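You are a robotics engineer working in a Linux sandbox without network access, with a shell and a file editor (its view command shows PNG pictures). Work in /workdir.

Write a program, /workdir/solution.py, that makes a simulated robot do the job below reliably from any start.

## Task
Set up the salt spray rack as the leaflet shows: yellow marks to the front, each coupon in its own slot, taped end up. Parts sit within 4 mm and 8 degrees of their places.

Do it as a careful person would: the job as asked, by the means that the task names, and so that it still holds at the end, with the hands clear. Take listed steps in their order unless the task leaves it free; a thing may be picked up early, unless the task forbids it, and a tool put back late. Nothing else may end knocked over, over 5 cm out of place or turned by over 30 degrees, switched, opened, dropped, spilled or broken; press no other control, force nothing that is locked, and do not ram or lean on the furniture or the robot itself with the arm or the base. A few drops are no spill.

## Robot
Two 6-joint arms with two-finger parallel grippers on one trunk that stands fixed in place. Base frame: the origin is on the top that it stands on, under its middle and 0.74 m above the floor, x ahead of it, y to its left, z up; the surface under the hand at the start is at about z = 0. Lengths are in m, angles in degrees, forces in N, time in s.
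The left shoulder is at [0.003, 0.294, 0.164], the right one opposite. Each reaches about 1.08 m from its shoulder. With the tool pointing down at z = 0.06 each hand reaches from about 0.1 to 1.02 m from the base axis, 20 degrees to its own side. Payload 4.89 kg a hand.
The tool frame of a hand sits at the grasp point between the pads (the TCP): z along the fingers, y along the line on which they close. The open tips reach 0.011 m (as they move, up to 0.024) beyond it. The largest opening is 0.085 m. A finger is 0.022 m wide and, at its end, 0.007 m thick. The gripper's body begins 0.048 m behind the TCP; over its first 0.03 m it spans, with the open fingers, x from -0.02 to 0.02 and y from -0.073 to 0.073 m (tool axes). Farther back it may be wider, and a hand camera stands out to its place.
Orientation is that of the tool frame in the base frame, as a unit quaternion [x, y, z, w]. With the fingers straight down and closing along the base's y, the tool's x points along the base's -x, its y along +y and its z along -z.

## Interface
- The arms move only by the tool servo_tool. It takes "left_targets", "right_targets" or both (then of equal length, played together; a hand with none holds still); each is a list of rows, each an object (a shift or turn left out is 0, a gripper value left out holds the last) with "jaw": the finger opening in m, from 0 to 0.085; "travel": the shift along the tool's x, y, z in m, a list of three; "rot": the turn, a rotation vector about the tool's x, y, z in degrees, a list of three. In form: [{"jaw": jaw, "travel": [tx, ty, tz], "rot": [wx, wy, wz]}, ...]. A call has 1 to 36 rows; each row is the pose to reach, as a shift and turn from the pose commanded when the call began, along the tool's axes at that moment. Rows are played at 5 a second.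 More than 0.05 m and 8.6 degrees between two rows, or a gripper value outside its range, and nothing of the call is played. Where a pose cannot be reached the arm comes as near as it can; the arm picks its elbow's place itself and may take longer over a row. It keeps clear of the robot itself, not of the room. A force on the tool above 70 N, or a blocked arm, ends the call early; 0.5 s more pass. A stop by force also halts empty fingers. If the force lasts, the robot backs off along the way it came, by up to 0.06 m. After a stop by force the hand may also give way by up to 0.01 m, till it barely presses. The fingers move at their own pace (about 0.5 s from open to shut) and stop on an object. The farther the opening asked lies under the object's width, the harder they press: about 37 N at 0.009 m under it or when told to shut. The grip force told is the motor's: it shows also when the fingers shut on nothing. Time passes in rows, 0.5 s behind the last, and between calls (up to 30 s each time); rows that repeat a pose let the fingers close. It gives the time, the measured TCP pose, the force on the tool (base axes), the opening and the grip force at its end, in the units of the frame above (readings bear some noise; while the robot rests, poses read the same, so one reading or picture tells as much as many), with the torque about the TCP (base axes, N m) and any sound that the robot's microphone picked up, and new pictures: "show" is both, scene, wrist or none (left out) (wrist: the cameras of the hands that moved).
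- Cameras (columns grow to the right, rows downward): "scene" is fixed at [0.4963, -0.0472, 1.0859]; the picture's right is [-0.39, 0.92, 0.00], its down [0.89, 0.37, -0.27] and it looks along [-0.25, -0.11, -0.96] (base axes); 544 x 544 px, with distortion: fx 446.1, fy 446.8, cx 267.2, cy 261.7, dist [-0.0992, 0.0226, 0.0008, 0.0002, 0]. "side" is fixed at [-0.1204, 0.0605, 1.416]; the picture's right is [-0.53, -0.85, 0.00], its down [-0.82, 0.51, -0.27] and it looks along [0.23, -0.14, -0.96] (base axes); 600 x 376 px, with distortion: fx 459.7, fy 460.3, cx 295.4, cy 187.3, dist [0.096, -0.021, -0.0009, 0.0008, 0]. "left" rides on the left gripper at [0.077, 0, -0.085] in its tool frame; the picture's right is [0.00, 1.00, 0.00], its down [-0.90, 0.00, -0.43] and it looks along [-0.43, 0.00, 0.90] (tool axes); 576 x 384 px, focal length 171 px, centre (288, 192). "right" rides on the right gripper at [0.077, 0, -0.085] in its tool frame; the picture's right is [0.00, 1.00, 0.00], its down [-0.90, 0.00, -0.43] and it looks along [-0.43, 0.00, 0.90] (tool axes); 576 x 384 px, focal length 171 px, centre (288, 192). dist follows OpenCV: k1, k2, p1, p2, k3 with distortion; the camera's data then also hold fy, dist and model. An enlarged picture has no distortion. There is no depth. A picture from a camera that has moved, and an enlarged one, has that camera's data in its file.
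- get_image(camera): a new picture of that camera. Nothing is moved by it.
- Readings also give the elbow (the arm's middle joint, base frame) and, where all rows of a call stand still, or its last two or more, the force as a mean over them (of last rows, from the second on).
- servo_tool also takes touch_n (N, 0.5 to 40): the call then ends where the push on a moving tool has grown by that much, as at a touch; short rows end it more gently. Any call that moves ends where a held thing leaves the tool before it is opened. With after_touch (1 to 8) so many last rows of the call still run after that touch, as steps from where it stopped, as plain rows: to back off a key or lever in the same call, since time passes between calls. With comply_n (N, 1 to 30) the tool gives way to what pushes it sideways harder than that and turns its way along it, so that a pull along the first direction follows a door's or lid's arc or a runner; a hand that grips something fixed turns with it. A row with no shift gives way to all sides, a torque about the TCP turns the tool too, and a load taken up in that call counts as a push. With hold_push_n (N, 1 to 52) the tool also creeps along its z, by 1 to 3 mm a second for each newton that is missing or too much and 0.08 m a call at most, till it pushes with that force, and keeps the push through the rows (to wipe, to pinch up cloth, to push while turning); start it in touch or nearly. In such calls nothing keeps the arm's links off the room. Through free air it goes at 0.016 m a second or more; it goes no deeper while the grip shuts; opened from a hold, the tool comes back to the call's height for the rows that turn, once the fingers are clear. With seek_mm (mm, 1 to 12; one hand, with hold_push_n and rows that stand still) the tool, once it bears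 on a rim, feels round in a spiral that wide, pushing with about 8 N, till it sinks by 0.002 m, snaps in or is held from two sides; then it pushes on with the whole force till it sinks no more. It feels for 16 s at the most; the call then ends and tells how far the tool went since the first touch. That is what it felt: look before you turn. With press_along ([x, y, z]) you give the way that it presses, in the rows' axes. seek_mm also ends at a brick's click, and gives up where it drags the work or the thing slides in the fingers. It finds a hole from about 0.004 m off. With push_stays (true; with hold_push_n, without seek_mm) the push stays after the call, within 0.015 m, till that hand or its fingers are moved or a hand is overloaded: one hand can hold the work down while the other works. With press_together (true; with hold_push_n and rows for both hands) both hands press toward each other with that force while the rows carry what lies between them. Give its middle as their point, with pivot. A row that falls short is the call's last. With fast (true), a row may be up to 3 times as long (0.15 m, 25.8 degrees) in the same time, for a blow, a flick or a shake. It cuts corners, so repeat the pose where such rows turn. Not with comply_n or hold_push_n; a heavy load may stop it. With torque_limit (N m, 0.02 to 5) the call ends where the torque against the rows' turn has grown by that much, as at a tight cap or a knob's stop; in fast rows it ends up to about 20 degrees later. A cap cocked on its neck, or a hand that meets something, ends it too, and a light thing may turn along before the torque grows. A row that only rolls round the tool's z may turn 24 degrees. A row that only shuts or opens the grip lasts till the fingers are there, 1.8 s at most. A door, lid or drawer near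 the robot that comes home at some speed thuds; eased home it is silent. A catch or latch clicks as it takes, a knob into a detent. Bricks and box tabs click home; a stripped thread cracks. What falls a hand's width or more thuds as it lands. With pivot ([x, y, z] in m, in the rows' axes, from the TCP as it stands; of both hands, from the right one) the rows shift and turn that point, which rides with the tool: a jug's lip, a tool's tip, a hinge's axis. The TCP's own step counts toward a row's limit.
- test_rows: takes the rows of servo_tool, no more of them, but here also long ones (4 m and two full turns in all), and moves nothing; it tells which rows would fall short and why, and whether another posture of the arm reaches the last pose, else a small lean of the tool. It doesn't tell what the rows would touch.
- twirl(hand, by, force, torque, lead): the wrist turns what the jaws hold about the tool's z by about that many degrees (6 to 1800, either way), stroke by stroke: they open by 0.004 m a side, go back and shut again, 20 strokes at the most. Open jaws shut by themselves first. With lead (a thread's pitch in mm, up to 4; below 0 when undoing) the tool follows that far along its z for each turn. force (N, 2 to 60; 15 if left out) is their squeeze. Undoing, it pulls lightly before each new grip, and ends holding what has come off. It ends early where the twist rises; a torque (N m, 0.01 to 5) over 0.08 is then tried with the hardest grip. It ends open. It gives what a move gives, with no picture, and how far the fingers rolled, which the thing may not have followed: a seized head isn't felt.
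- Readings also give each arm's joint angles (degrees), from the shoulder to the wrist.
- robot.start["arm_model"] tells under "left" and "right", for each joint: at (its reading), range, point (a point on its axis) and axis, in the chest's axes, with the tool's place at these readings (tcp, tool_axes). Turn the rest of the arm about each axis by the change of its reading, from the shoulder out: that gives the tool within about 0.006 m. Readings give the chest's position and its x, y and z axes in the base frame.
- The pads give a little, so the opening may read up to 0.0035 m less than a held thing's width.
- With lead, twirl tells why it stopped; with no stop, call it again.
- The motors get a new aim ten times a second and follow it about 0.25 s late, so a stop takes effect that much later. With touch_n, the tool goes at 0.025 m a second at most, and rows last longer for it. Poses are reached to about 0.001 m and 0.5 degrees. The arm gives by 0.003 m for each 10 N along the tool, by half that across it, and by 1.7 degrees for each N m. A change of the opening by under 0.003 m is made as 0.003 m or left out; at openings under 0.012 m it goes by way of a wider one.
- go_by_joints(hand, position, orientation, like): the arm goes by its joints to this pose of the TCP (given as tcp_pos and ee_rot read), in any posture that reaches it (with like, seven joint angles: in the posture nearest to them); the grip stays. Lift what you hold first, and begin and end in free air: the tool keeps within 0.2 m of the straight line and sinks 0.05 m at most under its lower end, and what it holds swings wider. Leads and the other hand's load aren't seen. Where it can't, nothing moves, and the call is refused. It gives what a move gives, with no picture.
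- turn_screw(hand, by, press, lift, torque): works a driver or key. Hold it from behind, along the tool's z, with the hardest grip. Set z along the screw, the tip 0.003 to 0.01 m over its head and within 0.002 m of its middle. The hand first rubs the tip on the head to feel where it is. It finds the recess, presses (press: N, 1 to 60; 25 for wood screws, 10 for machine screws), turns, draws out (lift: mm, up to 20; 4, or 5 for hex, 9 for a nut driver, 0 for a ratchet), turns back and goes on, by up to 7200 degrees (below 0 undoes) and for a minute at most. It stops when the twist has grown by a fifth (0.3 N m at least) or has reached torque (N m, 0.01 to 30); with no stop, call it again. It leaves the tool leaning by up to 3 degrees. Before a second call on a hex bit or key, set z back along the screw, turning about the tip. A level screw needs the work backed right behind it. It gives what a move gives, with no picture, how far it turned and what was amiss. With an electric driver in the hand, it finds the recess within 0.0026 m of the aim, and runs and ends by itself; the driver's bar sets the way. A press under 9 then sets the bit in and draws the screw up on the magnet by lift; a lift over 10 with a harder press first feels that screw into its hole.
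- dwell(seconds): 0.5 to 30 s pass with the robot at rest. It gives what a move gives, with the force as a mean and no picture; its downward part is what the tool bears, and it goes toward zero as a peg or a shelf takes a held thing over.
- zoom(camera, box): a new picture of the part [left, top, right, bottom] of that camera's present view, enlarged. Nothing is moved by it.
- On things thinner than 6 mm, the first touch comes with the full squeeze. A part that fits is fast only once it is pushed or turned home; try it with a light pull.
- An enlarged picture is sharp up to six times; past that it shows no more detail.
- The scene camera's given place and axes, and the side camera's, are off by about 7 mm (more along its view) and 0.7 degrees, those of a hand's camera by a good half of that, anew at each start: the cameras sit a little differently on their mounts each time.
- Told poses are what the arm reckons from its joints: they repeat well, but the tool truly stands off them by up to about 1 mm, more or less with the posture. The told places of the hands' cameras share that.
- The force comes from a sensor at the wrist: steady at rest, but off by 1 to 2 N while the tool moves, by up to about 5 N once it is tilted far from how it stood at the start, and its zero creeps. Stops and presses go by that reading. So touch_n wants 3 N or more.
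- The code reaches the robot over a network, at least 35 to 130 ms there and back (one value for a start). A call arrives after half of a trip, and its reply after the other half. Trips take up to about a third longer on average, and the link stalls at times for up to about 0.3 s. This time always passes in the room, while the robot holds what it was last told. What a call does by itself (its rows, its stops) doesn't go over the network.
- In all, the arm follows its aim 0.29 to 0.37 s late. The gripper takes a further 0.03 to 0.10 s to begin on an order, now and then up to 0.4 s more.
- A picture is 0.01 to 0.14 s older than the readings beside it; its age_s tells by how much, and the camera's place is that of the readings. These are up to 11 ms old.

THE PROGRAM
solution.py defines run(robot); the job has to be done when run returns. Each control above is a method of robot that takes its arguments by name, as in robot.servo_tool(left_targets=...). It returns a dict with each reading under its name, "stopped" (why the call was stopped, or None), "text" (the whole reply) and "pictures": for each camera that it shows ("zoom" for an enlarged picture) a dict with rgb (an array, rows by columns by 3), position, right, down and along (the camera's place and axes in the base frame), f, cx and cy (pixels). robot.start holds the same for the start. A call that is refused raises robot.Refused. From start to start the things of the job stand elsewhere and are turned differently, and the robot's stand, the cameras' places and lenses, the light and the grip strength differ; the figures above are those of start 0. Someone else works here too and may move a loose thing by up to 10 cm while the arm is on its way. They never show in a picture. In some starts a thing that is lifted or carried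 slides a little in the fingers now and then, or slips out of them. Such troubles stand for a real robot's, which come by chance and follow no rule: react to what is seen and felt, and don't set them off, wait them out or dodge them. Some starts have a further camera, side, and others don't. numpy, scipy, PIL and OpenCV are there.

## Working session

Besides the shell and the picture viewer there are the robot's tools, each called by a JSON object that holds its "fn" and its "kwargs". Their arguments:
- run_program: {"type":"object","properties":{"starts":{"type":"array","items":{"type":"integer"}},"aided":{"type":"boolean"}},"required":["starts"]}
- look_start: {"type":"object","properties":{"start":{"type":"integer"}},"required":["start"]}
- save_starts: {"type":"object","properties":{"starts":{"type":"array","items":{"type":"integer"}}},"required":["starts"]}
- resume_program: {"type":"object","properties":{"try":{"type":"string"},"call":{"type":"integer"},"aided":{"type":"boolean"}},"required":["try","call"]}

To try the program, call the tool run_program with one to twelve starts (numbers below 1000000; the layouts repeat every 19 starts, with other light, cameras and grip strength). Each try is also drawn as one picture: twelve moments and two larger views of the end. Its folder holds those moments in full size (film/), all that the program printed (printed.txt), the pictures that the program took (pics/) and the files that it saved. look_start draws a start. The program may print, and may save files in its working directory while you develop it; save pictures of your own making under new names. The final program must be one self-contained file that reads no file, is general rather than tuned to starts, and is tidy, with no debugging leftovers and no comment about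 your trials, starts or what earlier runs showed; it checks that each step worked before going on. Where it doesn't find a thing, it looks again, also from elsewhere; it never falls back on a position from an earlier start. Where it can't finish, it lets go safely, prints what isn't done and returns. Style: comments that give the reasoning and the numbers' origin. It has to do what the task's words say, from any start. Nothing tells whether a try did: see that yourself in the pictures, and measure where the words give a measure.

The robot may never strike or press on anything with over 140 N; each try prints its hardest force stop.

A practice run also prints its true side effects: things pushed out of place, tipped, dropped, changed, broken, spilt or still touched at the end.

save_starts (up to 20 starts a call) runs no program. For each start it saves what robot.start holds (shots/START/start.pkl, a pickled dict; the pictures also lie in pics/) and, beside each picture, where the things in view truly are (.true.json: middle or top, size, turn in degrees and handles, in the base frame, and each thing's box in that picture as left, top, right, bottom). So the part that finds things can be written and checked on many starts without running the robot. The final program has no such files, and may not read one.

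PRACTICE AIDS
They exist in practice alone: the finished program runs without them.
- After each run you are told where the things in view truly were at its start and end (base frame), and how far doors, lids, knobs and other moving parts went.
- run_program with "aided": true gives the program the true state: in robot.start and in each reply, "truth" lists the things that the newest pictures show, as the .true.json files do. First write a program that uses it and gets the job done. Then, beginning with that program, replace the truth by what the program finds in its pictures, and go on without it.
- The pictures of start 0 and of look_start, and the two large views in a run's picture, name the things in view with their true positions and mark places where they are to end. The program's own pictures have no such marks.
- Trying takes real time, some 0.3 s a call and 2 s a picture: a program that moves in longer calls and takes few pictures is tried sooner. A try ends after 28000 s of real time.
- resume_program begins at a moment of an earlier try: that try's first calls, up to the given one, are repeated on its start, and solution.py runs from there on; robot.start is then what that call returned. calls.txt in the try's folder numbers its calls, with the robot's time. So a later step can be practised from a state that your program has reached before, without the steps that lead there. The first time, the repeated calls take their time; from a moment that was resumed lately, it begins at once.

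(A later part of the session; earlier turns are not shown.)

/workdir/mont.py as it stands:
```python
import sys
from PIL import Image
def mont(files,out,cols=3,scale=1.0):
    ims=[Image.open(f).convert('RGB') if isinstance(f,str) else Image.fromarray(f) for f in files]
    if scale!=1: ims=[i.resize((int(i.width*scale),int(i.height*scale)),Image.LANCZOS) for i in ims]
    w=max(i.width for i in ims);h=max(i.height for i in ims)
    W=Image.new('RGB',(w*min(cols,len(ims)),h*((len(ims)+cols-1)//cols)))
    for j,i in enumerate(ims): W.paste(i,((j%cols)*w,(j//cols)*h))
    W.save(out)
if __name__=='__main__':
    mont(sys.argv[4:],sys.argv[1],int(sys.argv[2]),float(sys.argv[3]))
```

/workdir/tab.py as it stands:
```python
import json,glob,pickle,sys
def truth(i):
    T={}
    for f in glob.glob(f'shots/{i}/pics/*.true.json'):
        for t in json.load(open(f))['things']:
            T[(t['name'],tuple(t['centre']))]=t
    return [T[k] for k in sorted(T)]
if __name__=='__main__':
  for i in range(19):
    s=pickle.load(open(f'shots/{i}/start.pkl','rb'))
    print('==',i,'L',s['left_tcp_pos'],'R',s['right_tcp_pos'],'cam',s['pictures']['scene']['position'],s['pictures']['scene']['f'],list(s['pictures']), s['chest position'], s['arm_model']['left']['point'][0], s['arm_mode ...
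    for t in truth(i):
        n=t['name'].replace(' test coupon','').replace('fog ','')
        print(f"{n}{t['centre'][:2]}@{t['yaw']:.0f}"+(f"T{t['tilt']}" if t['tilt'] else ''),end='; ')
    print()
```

```bash
cd /workdir && cat src/50_arms.py src/55_plan.py
```

```text
# ------------------------------------------------------------------ moving the arms
class Trouble(Exception):
    """A step did not go as planned; the caller looks again and tries anew."""


class Arms:
    """The robot's latest readings, and poses turned into rows of servo_tool."""

    def __init__(self, robot):
        self.robot, self.state = robot, dict(robot.start)

    def call(self, name, **arguments):
        reply = getattr(self.robot, name)(**arguments)
        self.state.update(reply)
        return reply

    def tool(self, hand):
        R = Rotation.from_quat(self.state[hand + "_ee_rot"]).as_matrix()
        return pose(self.state[hand + "_tcp_pos"], R)

    def joints(self, hand):
        return np.delete(np.array(self.state[hand + "_joint angles"], float), 2)

    def jaw(self, hand):
        return float(np.clip(self.state[hand + "_gripper_width"], 0, OPEN))

    def force(self, hand):
        return np.array(self.state[hand + "_contact_force"], float)

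    def follow(self, hand, poses, step=0.045, rest=0, **options):
        """Plays a path of closely spaced poses; returns why it was stopped, or None.

        Rows are picked from it as far apart as `step` (m) and the turn that goes
        with it (8 degrees for 45 mm) allow; `rest` rows let the arm come to rest."""
        poses = np.asarray(poses)
        while len(poses):
            D = inv(self.tool(hand)) @ poses
            moves = np.hstack([D[:, :3, 3], Rotation.from_matrix(D[:, :3, :3]).as_rotvec(degrees=True)])
            picked, last = [], np.zeros(6)
            for i, move in enumerate(moves):
                ahead = moves[min(i + 1, len(moves) - 1)] - last
                if i == len(moves) - 1 or max(norm(ahead[:3]), norm(ahead[3:]) * 0.045 / 8) > step:
                    picked.append(i)
                    last = move
                    if len(picked) == 36 - rest or norm(move[3:]) > 150:
                        break
            poses = poses[picked[-1] + 1:]
            picked += picked[-1:] * (0 if len(poses) else rest)
            rows = [{"travel": moves[i, :3].tolist(), "rot": moves[i, 3:].tolist()} for i in picked]
            stopped = self.call("servo_tool", **{hand + "_targets": rows}, **options)["stopped"]
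            if stopped:
                return stopped
        return None

    def line(self, hand, T, step=0.03, **options):
        now = self.tool(hand)
        far, turned = gap(now, T)
        n = int(4 * max(far, turned * 0.045 / 8) / step) + 1
        return self.follow(hand, [between(now, T, (i + 1) / n) for i in range(n)], step, **options)

    def settle(self, hand, T):
        """Goes straight to T and takes out what the move left over."""
        for _ in range(3):
            stopped = self.line(hand, T, 0.02, rest=2)
            far, turned = gap(self.tool(hand), T)
            if stopped or (far < 0.0004 and turned < 0.2):
                break
        return stopped

    def set_jaw(self, hand, jaw):
        self.call("servo_tool", **{hand + "_targets": [{"jaw": float(np.clip(jaw, 0, OPEN))}] * 2})


# ------------------------------------------------------------------ planning
# Gaps that the robot's own guard keeps, over and above the model of its body
# (probed with test_rows): to the same arm, to the other arm and to the mast.
GUARD_SELF, GUARD_OTHER, GUARD_MAST = 0.025, 0.033, 0.008
# Hands travel above this height, which clears whatever stands loose on the table
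# (79 mm at most), so that it does not matter if something has been moved there.
LOOSE_TOP = 0.082
# How far the farthest part of the arm moves for a degree of each joint, in m.
SWEEP = np.radians([0.8, 0.8, 0.6, 0.3, 0.27, 0.12])


def stretch(a, b, step=0.012):
    return np.linspace(a, b, int(norm((b - a) * SWEEP) / step) + 2)


class Space:
    """Where one arm may be, with a given jaw opening and load.

    `walls` are the far, left and right one; `load` are spheres in the tool frame;
    `neighbour` is the posture of the other arm, or None if that is still to be chosen."""

    def __init__(self, hand, jaw, solids, walls, neighbour=None, load=None):
        self.hand, self.solids, self.walls, self.load = hand, solids, walls, load
        self.spheres = hand_spheres(jaw)
        idle = other(hand)
        foot = ARM_FOOT * MIRROR[idle]
        body = [FOOT[idle], drum(0.07, 0.06, 0.23, *foot[:2])]
        if neighbour is not None:
            T, links = skeleton(idle, neighbour)
            body += [rod(a, b, r) for (a, b), r in zip(links[0], LINK_RADII)]
            body += [box(-0.02, 0.02, -0.08, 0.08, -0.1, 0.024).moved(T[0]),
                     box(-0.06, 0.105, -0.035, 0.035, -0.15, -0.074).moved(T[0])]
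        self.body = ([s.moved(np.eye(4), GUARD_OTHER) for s in body]
                     + [s.moved(np.eye(4), GUARD_MAST) for s in MAST])

    def to_things(self, P, r, floor=0.0):
        far, left, right = self.walls
        booth = np.min([P[..., 2] - floor, far - P[..., 0], left - P[..., 1], P[..., 1] - right], 0) - r
        return np.minimum(clearance(self.solids, P, r), booth.min(1))

    def gaps(self, Q, floor=0.0):
        """For each posture the room of hand and of arm to things, and of both to the robot."""
        T, links = skeleton(self.hand, Q)
        H, hand_r = carried(T, self.spheres)
        L, link_r = link_spheres(links)
        wrist = LINK_OF >= 5
        body = np.min([clearance(self.body, H, hand_r), clearance(self.body, L, link_r),
                       to_links(links, (0, 1, 2, 4), H, hand_r) - GUARD_SELF,
                       to_links(links, (0, 1, 2), L[:, wrist], link_r[wrist]) - GUARD_SELF], 0)
        # The model is the rougher the farther from the pads: 2 mm more for the hand, 6 for the arm.
        hand = self.to_things(H, hand_r + 0.002 * (np.arange(len(hand_r)) >= PADS), floor)
        if self.load is not None:
            C, load_r = carried(T, self.load)
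            hand = np.minimum(hand, self.to_things(C, load_r, floor))
            body = np.min([body, clearance(self.body, C, load_r) + GUARD_MAST,
                           to_links(links, (0, 1, 2, 4), C, load_r) - 0.01], 0)
        return np.stack([hand, self.to_things(L, link_r + 0.006), body], 1)

    def room(self, paths):
        """The least room along each of some short paths of tool poses (n x m x 4 x 4)."""
        paths = np.asarray(paths)
        Q = solve_arm(self.hand, paths).reshape(len(paths), -1, 6)
        with np.errstate(invalid="ignore"):
            ok = np.all(np.abs(np.diff(Q, axis=1, prepend=Q[:, :1])) < 60, (1, 2))
        least = np.full(len(paths), -1.0)
        if ok.any():
            least[ok] = (self.gaps(Q[ok].reshape(-1, 6)) + [0, 0, 0.002]).reshape(ok.sum(), -1).min(1)
        return least

    def route(self, start, goal):
        """Postures that lead from start to goal, or None."""
        ends = np.array([start, goal])
        at_ends = self.gaps(ends, LOOSE_TOP) - 0.001

        def free(a, b):
            # 20 mm of room, less only close to an end that has less itself.
            Q = stretch(a, b)
            away = norm((Q[:, None] - ends) * SWEEP)[..., None]
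            need = np.minimum((at_ends + 0.05 * away).min(1), [0.02, 0.012, 0.004])
            return np.all(self.gaps(Q, LOOSE_TOP) >= need)

        for height in (0, 0.08, 0.16, 0.28):
            raised = solve_arm(self.hand, shift(z=height) @ skeleton(self.hand, ends)[0])
            path = [start, *np.where(np.isnan(raised), ends, raised), goal]
            if all(free(a, b) for a, b in zip(path, path[1:])):
                break
        else:
            path = self.search(start, goal, free)
        if path is None:
            return None
        short = [0]
        while short[-1] < len(path) - 1:
            i = short[-1]
            short.append(next(j for j in range(len(path) - 1, i, -1) if j == i + 1 or free(path[i], path[j])))
        return [path[i] for i in short]

    def search(self, start, goal, free):
        """Grows a tree of free moves from each end until the two meet (RRT-Connect)."""
        rng = np.random.default_rng(0)
        trees = [[[start]], [[goal]]]

        def nearest(tree, q):
            return tree[np.argmin(norm((np.array([branch[-1] for branch in tree]) - q) * SWEEP))]

        for i in range(1500):
            q = rng.uniform([-130, -50, 30, -40, 60, -165], [140, 60, 150, 40, 120, 165])
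            q[3] += q[1] + q[2]  # the tool points roughly down
            grown, met = trees[i % 2], trees[1 - i % 2]
            branch = nearest(grown, q)
            q = branch[-1] + (q - branch[-1]) * min(1, rng.uniform(0.05, 0.4) / norm((q - branch[-1]) * SWEEP))
            if free(branch[-1], q):
                grown.append(branch + [q])
                if free(q, nearest(met, q)[-1]):
                    path = grown[-1] + nearest(met, q)[::-1]
                    return path[::-1] if i % 2 else path
        return None


def parking_postures():
    """Postures with the hand high up, in which an arm can wait."""
    return np.array([(q1, q2, q3, q2 + q3, 90, 0) for q1 in range(-120, 151, 15)
                     for q2, q3 in ((0, 50), (-20, 70), (-40, 90), (-20, 95), (15, 40))], float)
```

```bash
cd /workdir && cat src/60_views.py
```

```text
# ------------------------------------------------------------------ pictures
# A hand's camera in its tool frame (x right, y down, z ahead), as told.
MOUNT = pose((0.077, 0, -0.085), np.array([[0, 1, 0], [-0.9026, 0, -0.4305], [-0.4305, 0, 0.9026]]).T)
TABLE_RGB = np.array([52.0, 122.0, 175.0])


class Camera:
    """What has been found out about a camera: how it truly sits, and its colour cast."""

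    def __init__(self):
        self.error, self.gain = np.eye(4), np.ones(3)

    def balance(self, pictures):
        """Sets the gains so that the table, which fills much of the pictures, has its usual blue."""
        rgb = np.vstack([p["rgb"][::4, ::4].reshape(-1, 3) for p in pictures]).astype(float)
        red, blue, bright = colour(rgb).T
        table = (red < -0.4) & (blue > 0.1) & (bright > 4)
        if table.sum() > 100:
            self.gain = TABLE_RGB / np.median(rgb[table], 0)


class View:
    """A picture with its camera's pose and the solids of the robot that may be in it."""

    def __init__(self, picture, camera, tool, robot):
        self.camera, self.robot, self.f = camera, robot, picture["f"]
        axes = np.column_stack([picture[k] for k in ("right", "down", "along")])
        self.told = pose((tool @ MOUNT)[:3, 3], Rotation.from_matrix(axes).as_matrix())
        self.centre = np.array([picture["cx"], picture["cy"]]) - 0.5
        rgb = picture["rgb"] * camera.gain
        self.rgb = cv2.GaussianBlur(rgb.astype(np.float32), (0, 0), 0.8)
        self.last = np.array(rgb.shape[1::-1]) - 1
        self.code = (np.minimum(self.rgb, 255).astype(np.int32) // 4) @ np.array([4096, 64, 1], np.int32)

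    @property
    def T(self):
        return self.told @ self.camera.error

    def project(self, X):
        d = apply(inv(self.T), X)
        return self.centre + self.f * d[..., :2] / np.maximum(d[..., 2:], 1e-4)

    def shows(self, uv, margin=3):
        return np.all((uv > margin) & (uv < self.last - margin), -1)

    def at(self, image, uv):
        u, v = np.moveaxis(np.clip(uv + 0.5, 0, self.last).astype(int), -1, 0)
        return image[v, u]

    def likeness(self, paint, uv):
        return LIKENESS[paint, self.at(self.code, uv)]

    def rays(self, uv):
        return apply(self.T, np.insert((uv - self.centre) / self.f, 2, 1, -1)) - self.T[:3, 3]

    def cover(self, X):
        """The pixels (every second one) inside the outline of the points X, or next to it."""
        mask = np.zeros(self.code[::2, ::2].shape, np.uint8)
        if len(X):
            cv2.fillConvexPoly(mask, cv2.convexHull(np.clip(self.project(X) / 2, -1e4, 1e4).round().astype(np.int32)), 1)
        return cv2.dilate(mask, None) > 0

    @cached_property
    def unblocked(self):
        """The pixels in which the robot is not before the table, worked out for every eighth."""
        u, v = np.meshgrid(np.arange(3.5, self.last[0], 8), np.arange(3.5, self.last[1], 8))
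        ray, eye = self.rays(np.column_stack([u.ravel(), v.ravel()])), self.T[:3, 3]
        X = eye + ray * (eye[2] / np.maximum(-ray[:, 2:], 0.05))
        seen = (self.sees(X, []) & (ray[:, 2] < -0.05)).reshape(u.shape).astype(np.uint8)
        return cv2.resize(seen, self.code.shape[::-1], interpolation=cv2.INTER_NEAREST) > 0

    def sees(self, X, solids):
        """Which points lie in the picture with neither the solids nor the robot before them."""
        seen, eye = self.shows(self.project(X)), self.T[:3, 3]
        if seen.any():
            middle = X[seen].mean(0)
            spread = norm(X[seen] - middle).max()
            for s in solids + self.robot:
                t = np.clip((s.T[:3, 3] - eye) @ (middle - eye) / np.sum((middle - eye) ** 2), 0, 1)
                if norm(eye + t * (middle - eye) - s.T[:3, 3]) < norm(s.reach) * (1 + spread / norm(middle - eye)) + t * spread:
                    seen &= ~s.blocks(eye, X)
        return seen


# ------------------------------------------------------------------ fitting a thing to its edges
PEAKS = 4


class Edges:
    """A thing's edge points in one view, each with the picture's edges within `reach` (m) of it."""

    def __init__(self, view, look, T, solids, reach):
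        eye = view.T[:3, 3]
        i, outward, crease = look.outline(apply(inv(T), eye))
        seen = view.sees(apply(T, look.rim[i]), solids + [s.moved(T) for s in look.solids])
        i, outward, self.crease = i[seen], outward[seen], crease[seen]
        self.view, self.X = view, apply(T, look.rim[i])
        if not len(i):
            return
        uv = view.project(self.X)
        along = unit(view.project(apply(T, look.rim[i] + 1e-5 * look.tangent[i])) - uv)
        out = along[:, ::-1] * [1, -1]
        out *= np.sign(np.sum(out * (view.project(apply(T, look.rim[i] + 1e-5 * outward)) - uv), 1))[:, None]
        # How the point moves along `out` in the picture (px) for a shift in the room (m).
        self.rate = np.column_stack([np.sum(out * (view.project(self.X + d) - uv), 1) / 1e-5 for d in 1e-5 * np.eye(3)])
        self.scale = view.f / norm(self.X - eye)
        wide = int(min(reach * self.scale.mean(), 60)) + 4
        steps = np.arange(-wide, wide + 1)
        line = uv[:, None] + steps[:, None] * out[:, None]
        rgb = np.mean([cv2.remap(view.rgb, (line + k * along[:, None]).astype(np.float32), None, cv2.INTER_LINEAR,
                                 borderMode=cv2.BORDER_REPLICATE) for k in (-1.5, 0, 1.5)], 0)
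        # A change of hue counts for more than one of brightness, which shadows make as well.
        change = rgb[:, 2:] - rgb[:, :-2]
        change = norm(change - 0.6 * change.mean(-1, keepdims=True))
        a, b, c = change[:, :-2], change[:, 1:-1], change[:, 2:]
        inside, outside = (view.likeness(look.rim_paint[i, None], line[:, 2:-2] + k * out[:, None]) for k in (-2.2, 2.2))
        merit = (b >= a) * (b > c) * b * b / (b * b + 4 ** 2) * (0.3 + 0.7 * inside)
        merit *= np.where(self.crease[:, None], 0.4, 1 - 0.4 * outside) * view.shows(line[:, 2:-2], 2)
        offset = steps[2:-2] + 0.5 * (a - c) / np.minimum(a - 2 * b + c, -1e-6)
        best = np.argsort(-merit, 1)[:, :PEAKS]
        self.offset, self.merit = np.take_along_axis(offset, best, 1), np.take_along_axis(merit, best, 1)
        self.full = np.where(self.crease, 0.4, 1.0)

    def slopes(self, F):
        """The points' moves in the picture for small shifts and turns along and about the axes of F."""
        return np.hstack([self.rate @ F[:3, :3], np.cross(self.X - F[:3, 3], self.rate) @ F[:3, :3]])


def slack(shifts, turns):
    """How far a pose may be off along (mm) and about (degrees) the three axes."""
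    return np.concatenate([np.array(shifts) / 1000, np.radians(turns)])


def align(edges, J, reach, tries):
    """The unknowns z (in units of their slack) that lay most edge points on edges; J is px per unit.

    Each try draws the points to the edges near them, in a range that narrows to a
    pixel; several tries keep a line from settling on its neighbour."""
    offset, merit, scale = (np.concatenate([getattr(e, k) for e in edges]) for k in ("offset", "merit", "scale"))
    rng = np.random.default_rng(0)
    z = rng.normal(size=(tries, J.shape[1]))
    z *= np.minimum(1, rng.uniform(0, 0.7 * reach, tries) / (np.std(z @ J.T / scale, 1) + 1e-9))[:, None]
    z[0] = 0
    for width in np.geomspace(0.35 * reach, 0.00025, 9):
        sigma = np.hypot(width * scale, 0.8)
        miss = offset - (z @ J.T)[..., None]
        near = merit * np.exp(-0.5 * (miss / sigma[:, None]) ** 2)
        # Neighbouring points share their errors, so ten of them count as one.
        weight = 0.1 / (near.sum(-1) + 0.2) / sigma ** 2
        H = (J.T * (weight * near.sum(-1))[:, None]) @ J + np.eye(J.shape[1])
        z += np.linalg.solve(H, ((weight * np.sum(near * miss, -1)) @ J - 0.3 * z)[..., None])[..., 0]
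    return z[np.argmax(near.max(-1).sum(-1) - 0.5 * np.sum(z * z, 1))]


def fit(look, T, views, solids, play, axes=None, reach=0.008):
    """The pose near T that suits the views best; `play` is the slack about `axes` (default: its own)."""
    while True:
        edges = [e for e in (Edges(v, look, T, solids, reach) for v in views) if len(e.X)]
        if not edges:
            return T
        F = T @ shift(*look.centre) if axes is None else axes
        z = align(edges, np.vstack([e.slopes(F) for e in edges]) * play, reach, 24 if reach > 0.002 else 1)
        T = F @ small(z * play) @ inv(F) @ T
        if reach < 0.002:
            return T
        reach /= 2.5


def agreement(look, T, views, solids):
    """How much of the thing is in view, and the shares of its edges and colours that are found there."""
    found = due = painted = spots = 0
    for view in views:
        e = Edges(view, look, T, solids, 0.001)
        if len(e.X):
            sigma = np.hypot(0.0005 * e.scale, 1)[:, None]
            found += np.sum(np.max(e.merit * np.exp(-0.5 * (e.offset / sigma) ** 2), 1))
            due += e.full.sum()
        X = apply(T, look.spot)
        facing = np.sum(look.spot_normal @ T[:3, :3].T * unit(view.T[:3, 3] - X), 1).clip(0)
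        facing *= view.sees(X, solids + [s.moved(T) for s in look.solids])
        painted += facing @ view.likeness(look.spot_paint, view.project(X))
        spots += facing.sum()
    return due, found / max(due, 1), painted / max(spots, 1)


STANDING = slack((8, 8, 0), (0, 0, 5))
# The task gives the hand cameras' error as about 4 mm and 0.4 degrees.
MOUNT_SLACK = slack((5, 5, 5), (0.5, 0.5, 0.5))


def calibrate(things, views, hiding):
    """Fits the places of standing things and the cameras' errors together.

    A camera's error turns with its hand while the things stay, so views from
    different sides tell the two apart."""
    cameras = list({id(v.camera): v.camera for v in views}.values())
    for reach in (0.016, 0.008, 0.004, 0.002, 0.001):
        edges, rows = [], []
        for i, thing in enumerate(things):
            for view in views:
                e = Edges(view, thing.look, thing.T, hiding(thing), reach)
                if len(e.X):
                    J = np.zeros((len(e.X), len(things) + len(cameras), 6))
                    J[:, i] = e.slopes(thing.T) * STANDING
                    J[:, len(things) + cameras.index(view.camera)] = -e.slopes(view.T) * MOUNT_SLACK
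                    edges.append(e)
                    rows.append(J.reshape(len(J), -1))
        if not edges:
            return
        z = align(edges, np.vstack(rows), reach, 1).reshape(-1, 6)
        for thing, step in zip(things, z):
            thing.T = thing.T @ small(step * STANDING)
        for camera, step in zip(cameras, z[len(things):]):
            camera.error = camera.error @ small(step * MOUNT_SLACK)
```

```bash
cd /workdir && cat src/65_search.py src/70_scene.py
```

```text
# ------------------------------------------------------------------ finding things
TABLE = PAINT_NAMES.index("table")


def table_extent(views):
    """The blue top's near, far, right and left edge. Walls stand on the last three."""
    x, y = np.meshgrid(np.arange(-0.4, 1.1, 0.005), np.arange(-1.2, 1.2, 0.005), indexing="ij")
    blue = seen = 0
    for view in views:
        uv = view.project(np.stack([x, y, 0 * x], -1))
        clear = view.shows(uv) & view.at(view.unblocked, uv)
        seen, blue = seen + clear, blue + clear * (view.likeness(TABLE, uv) > 0.5)
    top = cv2.morphologyEx((blue > 0.4 * seen).astype(np.uint8), cv2.MORPH_OPEN, np.ones((5, 5)))
    # A row or column belongs to the table if 15 cm of it are blue.
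    rows, columns = x[top.sum(1) >= 30, 0], y[0, top.sum(0) >= 30]
    if not (len(rows) and len(columns)):
        raise Trouble("the table top is not in view")
    return np.array([rows.min(), rows.max(), columns.min(), columns.max()])


class Clues:
    """Where a view has colours of `look` that neither the table nor a known thing accounts for."""

    def __init__(self, view, look, known, table):
        self.view, self.look = view, look
        code = view.code[::2, ::2]
        top = np.stack(np.meshgrid(np.linspace(*table[:2], 30), np.linspace(*table[2:], 30), 0), -1).reshape(-1, 3)
        usable = view.unblocked[::2, ::2] & view.cover(top[apply(inv(view.T), top)[:, 2] > 0.02])
        new = 1 - LIKENESS[TABLE, code]
        for thing in known:
            if not view.shows(view.project(apply(thing.T, thing.look.spot))).any():
                continue
            if thing.kind is LEAFLET:  # its drawings show every part
                usable &= ~view.cover(apply(thing.T, [*thing.look.corners, (-0.21, 0.097, 0), (0.21, 0.097, 0)]))
                continue
            for block in thing.look.blocks:
                inside = view.cover(apply(thing.T, np.vstack([block.low, block.top])))
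                new[inside] *= 1 - LIKENESS[PAINT_NAMES.index(block.paint), code[inside]]
        # A pixel speaks for the thing if it has its colour and is new, and against it if it has not.
        paints, self.layer = np.unique(look.spot_paint, return_inverse=True)
        like = np.array([LIKENESS[paint, code] for paint in paints])
        self.maps = np.pad(usable * (like * (new - 0.15) - 0.45 * (1 - like)), ((0, 0), (1, 1), (1, 1)))
        lens = np.array([[view.f, 0, view.centre[0] + 3], [0, view.f, view.centre[1] + 3], [0, 0, 2]])
        self.onto_maps = lens @ inv(view.T)[:3]

    def gain(self, T, spots):
        """How well the first so many points of the thing suit the clues, in each of the poses T."""
        look = self.look
        points = np.insert(look.spot[:spots], 3, 1, 1).T.astype(np.float32)
        u, v, w = (self.onto_maps @ T).astype(np.float32).transpose(1, 0, 2) @ points
        w = np.maximum(w, 1e-3)
        u, v = ((a / w).clip(0, n - 1).astype(np.int32) for a, n in zip((u, v), self.maps.shape[:0:-1]))
        eye = np.einsum("ki,kij->kj", self.view.T[:3, 3] - T[:, :3, 3], T[:, :3, :3])
        facing = np.maximum(unit(eye - look.centre) @ look.spot_normal[:spots].T, 0)
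        return np.mean(facing * self.maps[self.layer[:spots], v, u], 1)


def turns(vectors):
    T = np.tile(np.eye(4), (len(vectors), 1, 1))
    T[:, :3, :3] = Rotation.from_rotvec(vectors).as_matrix()
    return T


def candidates(look, clues, area, upright, rng):
    """Poses whose colours suit the clues, best first.

    Random poses all over `area` are sifted with ever more points of the thing,
    and the best of them climb on by random steps."""
    def best(T, spots, n):
        return T[np.argsort(-sum(c.gain(T, spots) for c in clues))[:n]]

    def lowest(T):
        return np.min(T[:, 2, :3] @ look.corners[::1 + len(look.corners) // 50].T + T[:, 2, 3:], 1)

    near, far, right, left = area
    n = int(np.clip((far - near) * (left - right) * (4e4 if upright else 3e5), 5000, 1.5e5))
    T = turns(rng.uniform(0, 2 * np.pi, (n, 1)) * UP)
    if not upright:  # half of them square to the table, the others any way round
        T[::2] = T[::2] @ turns(np.pi / 2 * np.array([(0, 0, 0), (1, 0, 0), (0, 1, 0)]))[np.arange(len(T[::2])) % 3]
        T[1::2] = T[1::2] @ turns(rng.normal(size=(n // 2, 3)) * 1.5)
        T[:, 2, 3] = rng.exponential(0.012, n) - lowest(T)
    T[:, :2, 3] = rng.uniform((near, right), (far, left), (n, 2)) - T[:, :2, :3] @ look.centre
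    T = best(best(T, 24, 2000), 120, 60)
    free = np.array([1, 1, 0, 0, 0, 1] if upright else [1] * 6)
    for size in np.geomspace(0.5, 0.04, 8 if upright else 14):
        step = rng.normal(size=(len(T) * 24, 6)) * free * size * rng.uniform(0.2, 1, (len(T) * 24, 1))
        step[::24] = 0
        step[1::24], step[2::24], step[3::24] = np.pi * np.eye(6)[3:] * free  # end for end
        D = turns(step[:, 3:])
        D[:, :3, 3] = step[:, :3] * look.size * 0.6
        tried = np.repeat(T, 24, 0) @ shift(*look.centre) @ D @ shift(*-look.centre)
        if not upright:
            tried[:, 2, 3] -= np.minimum(lowest(tried), 0)
        gain = sum(c.gain(tried, 200) for c in clues).reshape(-1, 24)
        order = np.argsort(-gain.max(1))[:max(16, int(0.85 * len(T)))]
        T, gain = tried.reshape(-1, 24, 4, 4)[order, gain.argmax(1)[order]], gain.max(1)[order]
    return T[gain > max(0, 0.4 * gain[0])]


# ------------------------------------------------------------------ what is where
# How far a thing may be from where it was last seen, about upright axes through its foot.
AT_REST = slack((3, 3, 0.5), (1.5, 1.5, 3))
ANYHOW = slack((5, 5, 5), (8, 8, 8))
# Least shares of its edges and of its colours that must be found where a thing is said to be.
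EDGES_FOUND, COLOURS_FOUND = 0.27, 0.45


def offset(kind, A, B):
    """How far apart two poses of a thing are, for all that one can see: (m at its middle, degrees)."""
    far = norm(apply(A, kind.look.centre) - apply(B, kind.look.centre))
    if kind.round:
        return far, angle(A[:3, 2], B[:3, 2])
    return far, min(gap(A @ a, B)[1] for a in kind.alike)


class Scene:
    """The things on the table, as the pictures have shown them."""

    def __init__(self):
        kinds = (LEAFLET, BASE, STAND, REST, COMB, COMB, FUNNEL, FUNNEL, COLLECTOR, COLLECTOR, *COUPONS)
        self.things = [Thing(kind) for kind in kinds]
        self.leaflet, self.base, self.stand, self.rest = self.things[:4]
        self.parts = self.things[4:]
        self.table = None
        self.rng = np.random.default_rng(0)

    def known(self, *but):
        return [t for t in self.things if t.known and t not in but]

    def lost(self):
        return [t for t in self.things if not t.known]

    def hiding(self, thing):
        return [s.moved(t.T) for t in self.known(thing) for s in t.look.solids]

    def put(self, thing, T):
        # A round thing's x axis is kept level, so that level grasps are among its turns.
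        if thing.kind.round:
            T = frame(T[:3, 3], T[:3, 2], np.cross(UP, T[:3, 2]) if angle(T[:3, 2], UP) > 10 else (1, 0, 0))
        thing.T, thing.known = T, True

    def match(self, thing, T, views, play, axes=None, reach=0.008):
        """The best pose near T and how well it is borne out: 1 is just enough, None too little in view."""
        hiding = self.hiding(thing)
        T = fit(thing.look, T, views, hiding, play, axes, reach)
        shown, edges, colours = agreement(thing.look, T, views, hiding)
        return T, None if shown < 20 else min(edges / EDGES_FOUND, colours / COLOURS_FOUND) + 0.01 * edges * colours

    def refit(self, thing, views, play=AT_REST, reach=0.008):
        """Brings the thing's pose up to date. False: it is not there; None: the views do not tell."""
        if thing not in self.parts:
            play = play * (STANDING > 0)
        T, score = self.match(thing, thing.T, views, play, pose(thing.T[:3, 3]), reach)
        if score is not None and score >= 1:
            self.put(thing, T)
        return score if score is None else score >= 1

    def find(self, thing, views, area, upright):
        """Searches the views for a thing: colours say roughly where it may be, edges settle it."""
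        clues = [Clues(view, thing.look, self.known(thing), self.table) for view in views]
        tried, found = [], []
        for T in candidates(thing.look, clues, area, upright, self.rng):
            if len(tried) < 6 and all(np.any(np.greater(offset(thing.kind, T, old), (0.008, 10))) for old in tried):
                tried.append(T)
                T, score = self.match(thing, T, views, STANDING if upright else ANYHOW, reach=0.012)
                twin = any(t.kind is thing.kind and norm(t.middle() - apply(T, t.look.centre)) < 0.025
                           for t in self.known(thing))
                if score and score >= 1 and not twin:
                    found.append((np.prod(agreement(thing.look, T, views, self.hiding(thing))[1:]), T))
        if found:
            self.put(thing, max(found, key=lambda f: f[0])[1])
        return bool(found)

    def find_coupons(self, views):
        """Tells by their colours which of the missing coupons stands in which holder of the stand."""
        missing = [t for t in self.lost() if t.kind in COUPONS]
        spots = [T for T in self.stand.T @ HOLDERS if all(norm(t.T[:3, 3] - T[:3, 3]) > 0.01 for t in self.known())]
        if not missing or not spots:
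            return
        hiding = [self.hiding(None) + [s.moved(other) for other in spots if other is not T for s in COUPONS[0].solids]
                  for T in spots]
        suits = [[agreement(t.look, T, views, solids)[2] for T, solids in zip(spots, hiding)] for t in missing]
        placed = [missing[i] for i, j in zip(*linear_sum_assignment(suits, maximize=True))
                  if not self.put(missing[i], spots[j])]
        for thing in placed:
            thing.known = bool(self.refit(thing, views))
```

```bash
cd /workdir && cat aid1.py
```

```text
CAM = pose((0.077, 0, -0.085), np.array([[0, 1, 0], [-0.9026, 0, -0.4305], [-0.4305, 0, 0.9026]]).T)
KINDS={'stand':STAND,'coupon':COUPON,'comb':COMB,'collector':COLLECTOR,'rest':REST,'funnel':FUNNEL,'base':BASE,'leaflet':LEAFLET}
def viewpose(X,dist,az,el,roll=0,off=8):
    a,e=np.radians(az),np.radians(el)
    d=np.array([np.cos(a)*np.cos(e),np.sin(a)*np.cos(e),-np.sin(e)]);right=np.array([-np.sin(a),np.cos(a),0])
    C=frame(np.array(X)-dist*d,d,right)@turn('z',roll)@turn('x',-off)
    return C@inv(CAM)
def crowding(room): return np.where(room>0.0012,3*np.maximum(0,1-room/0.004)+np.maximum(0,1-room/0.012),np.inf)
class Job:
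    def __init__(s,robot):
        s.arms=Arms(robot);s.things=[];s.log=[];s.walls=(.69,.55,-.535);s.held={h:None for h in HANDS}
    def say(s,*a): print(f"{s.arms.state['time_s']:.1f}",*a,flush=True)
    def truth(s,r):
        for t in r.get('truth',[]):
            k=[k for k in KINDS if k in t['name']][0];name=t['name'].split()[0] if k=='coupon' else k
            c=np.array(t['centre']);T=flat(*c[:2],t['yaw'],t['foot_top_z'][0])
            same=[o for o in s.things if o.name==name];n=2 if k in('comb','collector','funnel') else 1
            near=min(same,key=lambda o:norm(o.c[:2]-c[:2])) if same else None
            if near is None or (len(same)<n and norm(near.c-c)>.02): near=Thing(KINDS[k],T,name);near.c=c;near.done=False;s.things.append(near)
            hold=[h for h in HANDS if s.held[h] and s.held[h][0].name==name]
            if hold and n==2:
                oth=[o for o in same if o is not s.held[hold[0]][0]][0];near=oth if norm(oth.c-c)<.005 else s.held[hold[0]][0]
            if norm(near.c-c)>.003 and not(hold and near is s.held[hold[0]][0]): s.say('MOVED',name,near.c,c,t['yaw'],t['tilt'])
            near.c=c;near.t=t
            if not near.done: near.T=T
    def shoot(s,h,X,k,tag):
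        if X is None: b=k
        else:
            d=apply(inv(s.arms.tool(h)@CAM),X);u,v=288+170.7*d[0]/d[2],192+170.7*d[1]/d[2]
            w,hh=288/k,192/k;u=np.clip(u,w,576-w);v=np.clip(v,hh,384-hh);b=[int(u-w),int(v-hh),int(u+w),int(v+hh)]
        r=s.arms.robot.zoom(camera=h,box=b);p=dict(r['pictures']['zoom']);p['jpg']=cv2.imencode('.png',p.pop('rgb'))[1]
        s.log.append(dict(hand=h,T=s.arms.tool(h),w=s.arms.jaw(h),q={a:s.arms.joints(a) for a in HANDS},pic=p,tag=tag,truth=r.get('truth'),time=s.arms.state['time_s']));s.truth(r)
    def space(s,h,jaw=None,skip=(),extra=(),neighbour=True,load=None):
        held=[v[0] for v in s.held.values() if v]
        sol=[x for o in s.things if o not in skip and o not in held for x in o.solids()]+list(extra)
        return Space(h,s.arms.jaw(h) if jaw is None else jaw,sol,s.walls,s.arms.joints(other(h)) if neighbour else None,load)
    def travel(s,h,q):
        load=None
        if s.held[h]:
            o,H=s.held[h];load=np.column_stack([apply(H,o.kind.spheres[:,:3]),o.kind.spheres[:,3]])
        path=s.space(h,load=load).route(s.arms.joints(h),q)
        if path is None: raise Trouble('no route')
        Ts=skeleton(h,np.vstack([stretch(a,b,.004)[1:] for a,b in zip(path,path[1:])]))[0]
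        st=s.arms.follow(h,Ts,rest=2)
        g=gap(s.arms.tool(h),Ts[-1])
        if st or g[0]>.005: s.say('travel',st,g,len(path),s.arms.state['stopped'],s.arms.tool(h)[:3,3],{k:v for k,v in s.arms.state.items() if 'sound' in k});raise Trouble('travel')
    def clear_way(s,h,poses):
        Q=solve_arm(h,np.array(poses));Q=Q[~np.isnan(Q[:,0])];Q=np.vstack([stretch(a,b,.1) for a,b in zip(Q,Q[1:])]+[Q])
        idle=other(h);now=s.arms.joints(idle)
        def room(q): return Space(h,OPEN,[],s.walls,q).gaps(Q)[:,2]
        best=room(None);want=np.minimum(best,.03)
        lack=lambda q:np.max(want-room(q))
        if lack(now)<.005: return
        P=parking_postures();P[:,5]=now[5]
        P=P[(s.space(idle).gaps(P)>[.02,.012,.005]).all(1)]
        P=P[np.argsort(norm((P-now)*SWEEP))]
        q=min(P,key=lambda q:max(lack(q),.002));s.say('park',idle,q,lack(q))
        s.travel(idle,q)
    def backoff(s,T):
        return min(.15,max(.05,(.11-apply(T,[0,0,.02])[2])/max(-T[2,2],.1)))
    def ends(s,h,o,T,g,place,rise):
        Ts=[T@a@g.T for a in o.kind.alike]
        out=[[A@shift(z=-k*s.backoff(A)) for k in(1,.5,.2,.08,0)] for A in Ts]
        up=[[pose(k*rise)@A for k in(0,.15,.4,1)] for A in Ts]
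        r=s.space(h,g.width+(.009 if place else .014),skip=[o],neighbour=False,extra=[x.moved(T) for x in o.kind.solids]).room(out)
        ok=r>0
        if ok.any(): r[ok]=np.minimum(r[ok],s.space(h,g.width,skip=[o],neighbour=False).room(np.array(up)[ok]))
        return Ts,crowding(r)
    def plan(s,o,G):
        best=(np.inf,)
        for g in sorted(o.kind.grasps,key=lambda g:g.cost):
            if g.cost>=best[0]: break
            for h in HANDS:
                A,a=s.ends(h,o,o.T,g,False,UP*(.105-o.T[2,3]))
                if not np.isfinite(a.min()): continue
                B,b=s.ends(h,o,G,g,True,G[:3,2]*max(.03,.11-G[2,3]))
                if not np.isfinite(b.min()): continue
                qa,qb=solve_arm(h,np.array(A)),solve_arm(h,np.array(B))
                c=g.cost+a[:,None]+b[None]+np.nan_to_num(.5*norm((qa[:,None]-qb[None])*SWEEP)+.2*norm((qa-s.arms.joints(h))*SWEEP)[:,None])
                i,j=np.unravel_index(c.argmin(),c.shape)
                if c[i,j]<best[0]: best=(c[i,j],h,g,A[i],B[j],o,G)
        return best
    def inhand(s,h,tag):
        o,H=s.held[h];mid=[0,0,o.t['size'][2]/2 if 0 else {'comb':.013,'coupon':.0375,'collector':.0375,'funnel':.036}[o.kind.name]]
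        X=apply(s.arms.tool(h)@H,mid);s.shoot(h,X,2.2,tag+':'+o.name)
        d=apply(inv(s.arms.tool(h)),o.c)-apply(H,mid)
        s.say('  ',tag,'in hand',(d*1e3).round(1),'tilt',o.t['tilt'],round(angle((s.arms.tool(h)@H)[:3,2],UP)),'yaw',o.t['yaw'],round(yaw_of(s.arms.tool(h)@H)),'jaw',s.arms.jaw(h),s.arms.state[h+'_grasp_force'],s.arms.force(h))
        if norm(d)>.03: raise Trouble('lost')
        if norm(d)>.002: s.held[h]=(o,pose(d)@H);s.say('SLID')
    def transfer(s,c,h,g,A,B,o,G):
        a=s.arms;s.say('transfer',o.name,h,round(c,2),'tool z',A[:3,2].round(2),B[:3,2].round(2))
        hover=A@shift(z=-s.backoff(A));rise=G[:3,2]*max(.03,.11-G[2,3])
        s.clear_way(h,[hover,A,pose(UP*.1)@A,pose(rise)@B,B,B@shift(z=-s.backoff(B))])
        a.set_jaw(h,min(OPEN,g.width+.014));T0=o.T.copy()
        s.travel(h,solve_arm(h,hover)[0]);s.shoot(h,None,[0,0,576,384],'wide:'+o.name);s.shoot(h,o.c,3,'hover:'+o.name)
        if gap(T0,o.T)[0]>.003: return
        st=a.line(h,A@shift(z=-.035),rest=2);s.shoot(h,o.c,2,'near:'+o.name)
        if gap(T0,o.T)[0]>.003: a.line(h,hover);return
        a.settle(h,A@shift(z=-.035));st=st or a.line(h,A,.005,touch_n=8);
        if st: s.say('descent',a.state['stopped'],a.tool(h)[:3,3],a.state['text'].split('chest axes')[1]);a.line(h,hover);raise Trouble('descent')
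        a.settle(h,A);s.shoot(h,o.c,2,'around:'+o.name)
        if gap(T0,o.T)[0]>.003: a.line(h,hover);return
        a.set_jaw(h,g.width-.012);s.say('  grip',a.jaw(h),a.state[h+'_grasp_force'],a.force(h))
        s.held[h]=(o,inv(g.T));s.inhand(h,'grip')
        try:
            st=a.line(h,pose(UP*.02)@A,.01) or a.line(h,pose(UP*(.105-T0[2,3]))@A,rest=2)
            if st: s.say('lift',a.state['stopped'],a.tool(h)[:3,3],a.state['text'].split('chest axes')[1]);raise Trouble('lift')
            s.inhand(h,'lift')
            s.travel(h,solve_arm(h,pose(rise)@B)[0]);s.inhand(h,'over')
            Gs=B@inv(g.T);depth={'comb':.007,'coupon':.021,'collector':.016,'funnel':.027}[o.kind.name]
            at=lambda d:Gs@shift(z=d)@inv(s.held[h][1])
            if a.settle(h,at(depth+.015)): s.say('pre',a.state['stopped'],a.tool(h)[:3,3],a.state['text'].split('chest axes')[1]);raise Trouble('pre')
            s.inhand(h,'pre');a.settle(h,at(depth+.004));f0=a.force(h)
            st=a.line(h,at(-.002),.002,touch_n=8)
            s.say('  insert',st and st[:60],(apply(inv(at(0)),a.tool(h)[:3,3])*1e3).round(1),a.force(h)-f0)
            s.inhand(h,'in')
        except Trouble as e:
            s.say('DROPPED?',e);a.call('dwell',seconds=2);s.truth(a.robot.get_image(camera='scene'));s.shoot(h,None,[0,0,576,384],'drop:'+o.name);s.held[h]=None
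            s.say('DROP',o.t,'tool',a.tool(h)[:3,3]);o.done=True;o.T=flat(*o.c[:2],o.t['yaw']);a.set_jaw(h,OPEN);a.line(h,shift(z=.05)@a.tool(h))
            n=0
            for az in (0,90,-90,180,45,-45):
                q=solve_arm(h,viewpose(o.c,.27,az,72))
                if n<3 and not np.isnan(q).any() and (s.space(h).gaps(q)>[.02,.012,.003]).all():
                    s.travel(h,q[0]);s.shoot(h,o.c,2.5,'fallen:'+o.name);n+=1
            return
        a.set_jaw(h,g.width+.009);s.held[h]=None;o.T=Gs;o.done=True
        T=a.tool(h);a.line(h,T@shift(z=-s.backoff(T)),rest=2);s.shoot(h,o.c,2.5,'placed:'+o.name)
        B0=[x for x in s.things if x.name=='base'][0];s.say('  placed',(apply(inv(B0.T),o.c)*1e3).round(1),o.t['tilt'],o.t['yaw']-B0.t['yaw'])
    def run(s):
        a=s.arms;s.truth(a.robot.start)
        for h in HANDS: a.line(h,shift(z=.38-a.tool(h)[2,3])@a.tool(h))
        for h,y in (('left',.3),('left',.05),('right',-.05),('right',-.35)):
            for az,x,z in((0,.33,.42),(180,.25,.42)):
                T=shift(x,y,z)@turn('z',az*(1 if h=='left' else 1)*.5*(1 if h=='left' else -1))@DOWN;q=solve_arm(h,T)
                if np.isnan(q).any() or s.space(h,neighbour=False).gaps(q).min()<.005: s.say('skip view',h,y,az);continue
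                try: s.clear_way(h,[T]);s.travel(h,q[0])
                except Trouble as e: s.say(e);continue
                if az==0:
                    s.shoot(h,None,[0,0,320,213],'survey');s.shoot(h,None,[256,0,576,213],'survey')
                s.shoot(h,None,[0,0,576,384],'surveywide')
            r=[o for o in s.things if o.name=='rest']
            if r: x=r[0].c;s.walls=(x[0]+.33,x[1]+.945,x[1]-.375)
        s.say([o.name for o in s.things])
        base=[o for o in s.things if o.name=='base'][0]
        slot=lambda x,k:shift(x*POCKET_X,.03*k-.0036,.024)@turn('x',-20)
        steps=[[('comb',shift(x*POCKET_X,0,.018)) for x in(-1,1)],[('red',slot(-1,1)),('purple',slot(1,1))],[('black',slot(-1,0)),('nickel',slot(1,0))],[('brass',slot(-1,-1)),('green',slot(1,-1))],
               [('collector',shift(x*SOCKET_X,0,.018)) for x in(-1,1)],[('funnel',shift(x*SOCKET_X,0,.066)) for x in(-1,1)]]
        for step in steps:
            if step[0][0] not in('comb','collector','funnel'): step=[x for x in step if any(o.name=='comb' and norm(apply(inv(base.T),o.c)[:2]-[x[1][0,3],0])<.005 for o in s.things)]
            if step and step[0][0]=='funnel': step=[x for x in step if any(o.name=='collector' and norm(apply(inv(base.T),o.c)[:2]-[x[1][0,3],0])<.005 for o in s.things)]
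            for _ in range(5):
                if not step: break
                P=[(s.plan(o,base.T@G),i) for i,(n,G) in enumerate(step) for o in s.things if o.name==n and not o.done]
                if not P: break
                p,i=min(P,key=lambda p:p[0][0])
                if len(p)==1: s.say('NO PLAN',[n for n,_ in step]);break
                try: s.transfer(*p)
                except Trouble as e: s.say('TROUBLE',e);s.held={h:None for h in HANDS}
                if p[5].done: step.pop(i)
def run(robot):
    import pickle,traceback
    np.set_printoptions(precision=4,suppress=True)
    j=Job(robot)
    try: j.run()
    except Exception: traceback.print_exc()
    pickle.dump(j.log,open('log.pkl','wb'))
```

```bash
cd /workdir && cat vd.py dev.py t8.py fake.py; ls runs runs/006_start10 | head -60; cat shots/0/*.true.json | head -c 3000
```

```text
# vision development helpers
from dev import *
import time,sys,os
for f in sorted(glob.glob('/workdir/src/*.py')): exec(compile(open(f).read(),f,'exec'))
KINDS={k.name:k for k in (LEAFLET,BASE,STAND,REST,COMB,FUNNEL,COLLECTOR,*COUPONS)};LOOKS={n:k.look for n,k in KINDS.items()};COLOURS=[k.name for k in COUPONS]
RUNS=['006_start%d'%i for i in (0,1,4,5,6,7,10,11,13,15,18,22)]+['005_start12','005_start3']
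def kname(n):
    for k in COLOURS:
        if n.startswith(k+' '): return k
    return [k for k in ('stand','comb','collector','rest','funnel','base','leaflet') if k in n][0]
def tpose(t):
    k=kname(t['name']);c=t['centre']
    if t['tilt']>2: return None
    return flat(c[0],c[1],t['yaw'],t['foot_top_z'][0])
def mkview(l,cams):
    h=l['hand'];sp=hand_spheres(l['w'])
    rob=[Solid(l['T']@shift(*s[:3]),(0,0,0),s[3],True) for s in sp[:-3]]+arm_solids(h,l['q'][h],[],.01)[:7]+arm_solids(other(h),l['q'][other(h)],hand_spheres(OPEN),.01)+MAST
    v=View(dict(l['pic'],rgb=rgb(l)),cams[h],l['T'],rob);v.l=l;return v
def draw(v,items,solids=(),gain=1.25):
    im=np.clip(v.rgb*gain,0,255).astype('u1').copy()
    for look,T in items:
        e=Edges(v,look,T,list(solids),.001)
        if len(e.X):
            ok=np.max(e.merit*np.exp(-.5*(e.offset/1.3)**2),1)/e.full
            for u,o in zip(v.project(e.X),ok): cv2.circle(im,tuple((u*16).round().astype(int)),14,(0,255,0) if o>.4 else (255,0,255),-1,cv2.LINE_AA,4)
    return im
def whitebal(L,cams):
    for h in HANDS:
        px=np.vstack([rgb(l)[::4,::4].reshape(-1,3) for l in L if l['hand']==h and l['tag'].startswith('survey')]).astype(float)
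        c=colour(px);m=(c[:,0]<-.4)&(c[:,1]>.1)&(c[:,2]>4.1)
        cams[h].gain=TABLE_RGB/np.median(px[m],0)
class Th:
    def __init__(s,name,T): s.name=name;s.look=LOOKS[name];s.T=T
    def solids(s): return [x.moved(s.T) for x in s.look.solids]
def err(c): return np.r_[c.error[:3,3]*1e3,rotvec(c.error)].round(2)
def world0(L):
    W=[]
    for l in L:
        if not l['tag'].startswith('survey'): break
        for t in l['truth']:
            T=tpose(t);k=kname(t['name'])
            if T is not None and not any(w.name==k and norm(w.T[:3,3]-T[:3,3])<.01 for w in W): W.append(Th(k,T))
    return W
def hider(W): return lambda t:[s for w in W if w is not t and norm(w.T[:2,3]-t.T[:2,3])<.3+w.look.size for s in w.solids()]
def calibrated(r):
    L=loadlog(r);c=pickle.load(open(f'runs/{r}/cal.pkl','rb'));cams={h:Camera() for h in HANDS}
    for h in HANDS: cams[h].error,cams[h].gain=c['cams'][h]
    return L,cams,c
import pickle,numpy as np,cv2,json,glob
from PIL import Image
from scipy.spatial.transform import Rotation as Ro
from mont import mont
from tab import truth
np.set_printoptions(precision=4,suppress=True,linewidth=160)
def start(i): return pickle.load(open(f'/workdir/shots/{i}/start.pkl','rb'))
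def proj(p,X):
    X=np.asarray(X,float);d=X-p['position']
    z=d@p['along'];x=d@p['right']/z;y=d@p['down']/z
    if p.get('dist') is not None:
        k1,k2,p1,p2,k3=p['dist'];r=x*x+y*y;g=1+r*(k1+r*(k2+r*k3))
        x,y=x*g+2*p1*x*y+p2*(r+2*x*x),y*g+p1*(r+2*y*y)+2*p2*x*y
    return np.stack([p['cx']+p['f']*x,p['cy']+p.get('fy',p['f'])*y],-1),z
def ortho(p,z=0,x0=-0.25,x1=0.9,y0=-1.0,y1=1.0,res=0.002):
    xs=np.arange(x1,x0,-res);ys=np.arange(y1,y0,-res)
    X=np.stack(np.broadcast_arrays(xs[:,None],ys[None],z),-1)
    uv,d=proj(p,X);uv[d<0.01]=-9
    return cv2.remap(p['rgb'],uv[...,0].astype('f')-.5,uv[...,1].astype('f')-.5,cv2.INTER_LINEAR)
def loadpic(f):
    p=json.load(open(f.replace('.png','.json')));p={k:(np.array(v) if isinstance(v,list) else v) for k,v in p.items()};p['rgb']=np.array(Image.open(f).convert('RGB'));return p
def plane(p,T,x0,x1,y0,y1,res,grid=0.01):
    xs=np.arange(x0,x1,res);ys=np.arange(y1,y0,-res)
    X=np.stack(np.broadcast_arrays(xs[None],ys[:,None],0.),-1)@T[:3,:3].T+T[:3,3]
    uv,d=proj(p,X);uv[d<0.01]=-9
    im=cv2.remap(p['rgb'],uv[...,0].astype('f')-.5,uv[...,1].astype('f')-.5,cv2.INTER_CUBIC)
    im=np.clip(im*1.5,0,255).astype('u1')
    if grid:
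      for x in np.arange(np.ceil(x0/grid),x1/grid)*grid:
        c=int(round((x-x0)/res));im[:8,c:c+1]=(255,255,0);im[::6,c:c+1]=(255,255,0);cv2.putText(im,f'{x*1000:.0f}',(c+2,18),0,.33,(255,255,255))
      for y in np.arange(np.ceil(y0/grid),y1/grid)*grid:
        c=int(round((y1-y)/res));im[c:c+1,:8]=(255,255,0);im[c:c+1,::6]=(255,255,0);cv2.putText(im,f'{y*1000:.0f}',(2,c-2),0,.33,(255,255,255))
    return im
def loadlog(d):
    L=pickle.load(open(f'/workdir/runs/{d}/log.pkl','rb'))
    return L
def rgb(l): return cv2.imdecode(l['pic']['jpg'],1)
from vd import *
def job(r):
    L,ref,_=calibrated(r);cams={h:Camera() for h in HANDS};whitebal(L,cams);W0=world0(L)
    V=[mkview(l,cams) for l in L if l['tag'].startswith('survey')];t0=time.time()
    S=Scene();S.table=table_extent(V);out=[r]
    for t in S.things[:10]:
        S.find(t,V,S.table,True)
        if t is S.things[5]: calibrate(S.known(),V,S.hiding)
    out.append(f'{time.time()-t0:.0f}s')
    calibrate(S.known(),V,S.hiding);S.find_coupons(V);out.append(str([(err(cams[h])-err(ref[h])).round(1).tolist() for h in HANDS]))
    for t in S.things:
        if not t.known: out.append(t.name+' NONE');continue
        tr=min([w for w in W0 if w.name==t.name] or [t],key=lambda w:norm(w.T[:3,3]-t.T[:3,3]));a=agreement(t.look,t.T,V,S.hiding(t))
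        out.append(f'{t.name[:4]} {norm(tr.T[:3,3]-t.T[:3,3])*1e3:.0f} {a[1]*100:.0f}/{a[2]*100:.0f}')
    print(' | '.join(out),round(time.time()-t0),flush=True)
from multiprocessing import Pool
cv2.setNumThreads(1)
with Pool(2) as p: p.map(job,RUNS,1)
# a kinematic stand-in for the robot, to check plans without the simulator
from dev import *
import sys,time
exec(open('solution.py').read())
class Fake:
    class Refused(Exception): pass
    def __init__(s,i):
        s.start=start(i);s.start['truth']=truth(i);s.st={k:v for k,v in s.start.items() if k not in('pictures','truth')};s.n=0
    def servo_tool(s,**k):
        s.n+=1
        for h in HANDS:
            if h+'_targets' in k:
                rows=k[h+'_targets'];assert len(rows)<=36
                T0=pose(s.st[h+'_tcp_pos'],Rotation.from_quat(s.st[h+'_ee_rot']).as_matrix());last=np.eye(4)
                for r in rows:
                    D=small([*r.get('travel',(0,0,0)),*np.radians(r.get('rot',(0,0,0)))]);g=gap(last,D);assert g[0]<=.05 and g[1]<=8.6,g;last=D
                    if 'jaw' in r: s.st[h+'_gripper_width']=r['jaw']
                T=T0@last;s.st[h+'_tcp_pos']=T[:3,3];s.st[h+'_ee_rot']=Rotation.from_matrix(T[:3,:3]).as_quat();q=solve_arm(h,T)[0];assert not np.isnan(q).any()
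                s.st[h+'_joint angles']=np.insert(q,2,0);s.st['time_s']+=.5+len(rows)*.2
        return dict(s.st)
    def zoom(s,**k): return dict(pictures=dict(zoom=dict(rgb=np.zeros((4,4,3),'u1'))))
Job.inhand=lambda *a:None
for i in map(int,sys.argv[1:]):
    t=time.time();f=Fake(i);j=Job(f);L=[]
    j.say=lambda *a:L.append(a)
    j.run();print(i,round(time.time()-t),f.n,round(f.st['time_s']),' '.join(f'{a[1][:4]}:{a[2][0]}{a[3]}' if a[0]=='transfer' else str(a) if a[0] in('NO PLAN','TROUBLE','skip view') else 'P' if a[0]=='park' else '' for a in L if a[0] in ('transfer','NO PLAN','TROUBLE','park','skip view')),flush=True)
runs:
002_start2
003_start12
004_start12
005_start12
005_start3
006_start0
006_start1
006_start10
006_start11
006_start13
006_start15
006_start18
006_start22
006_start4
006_start5
006_start6
006_start7

runs/006_start10:
cal.pkl
calls.txt
film
film.png
log.pkl
pics
printed.txt
solution.pycat: 'shots/0/*.true.json': No such file or directory
```

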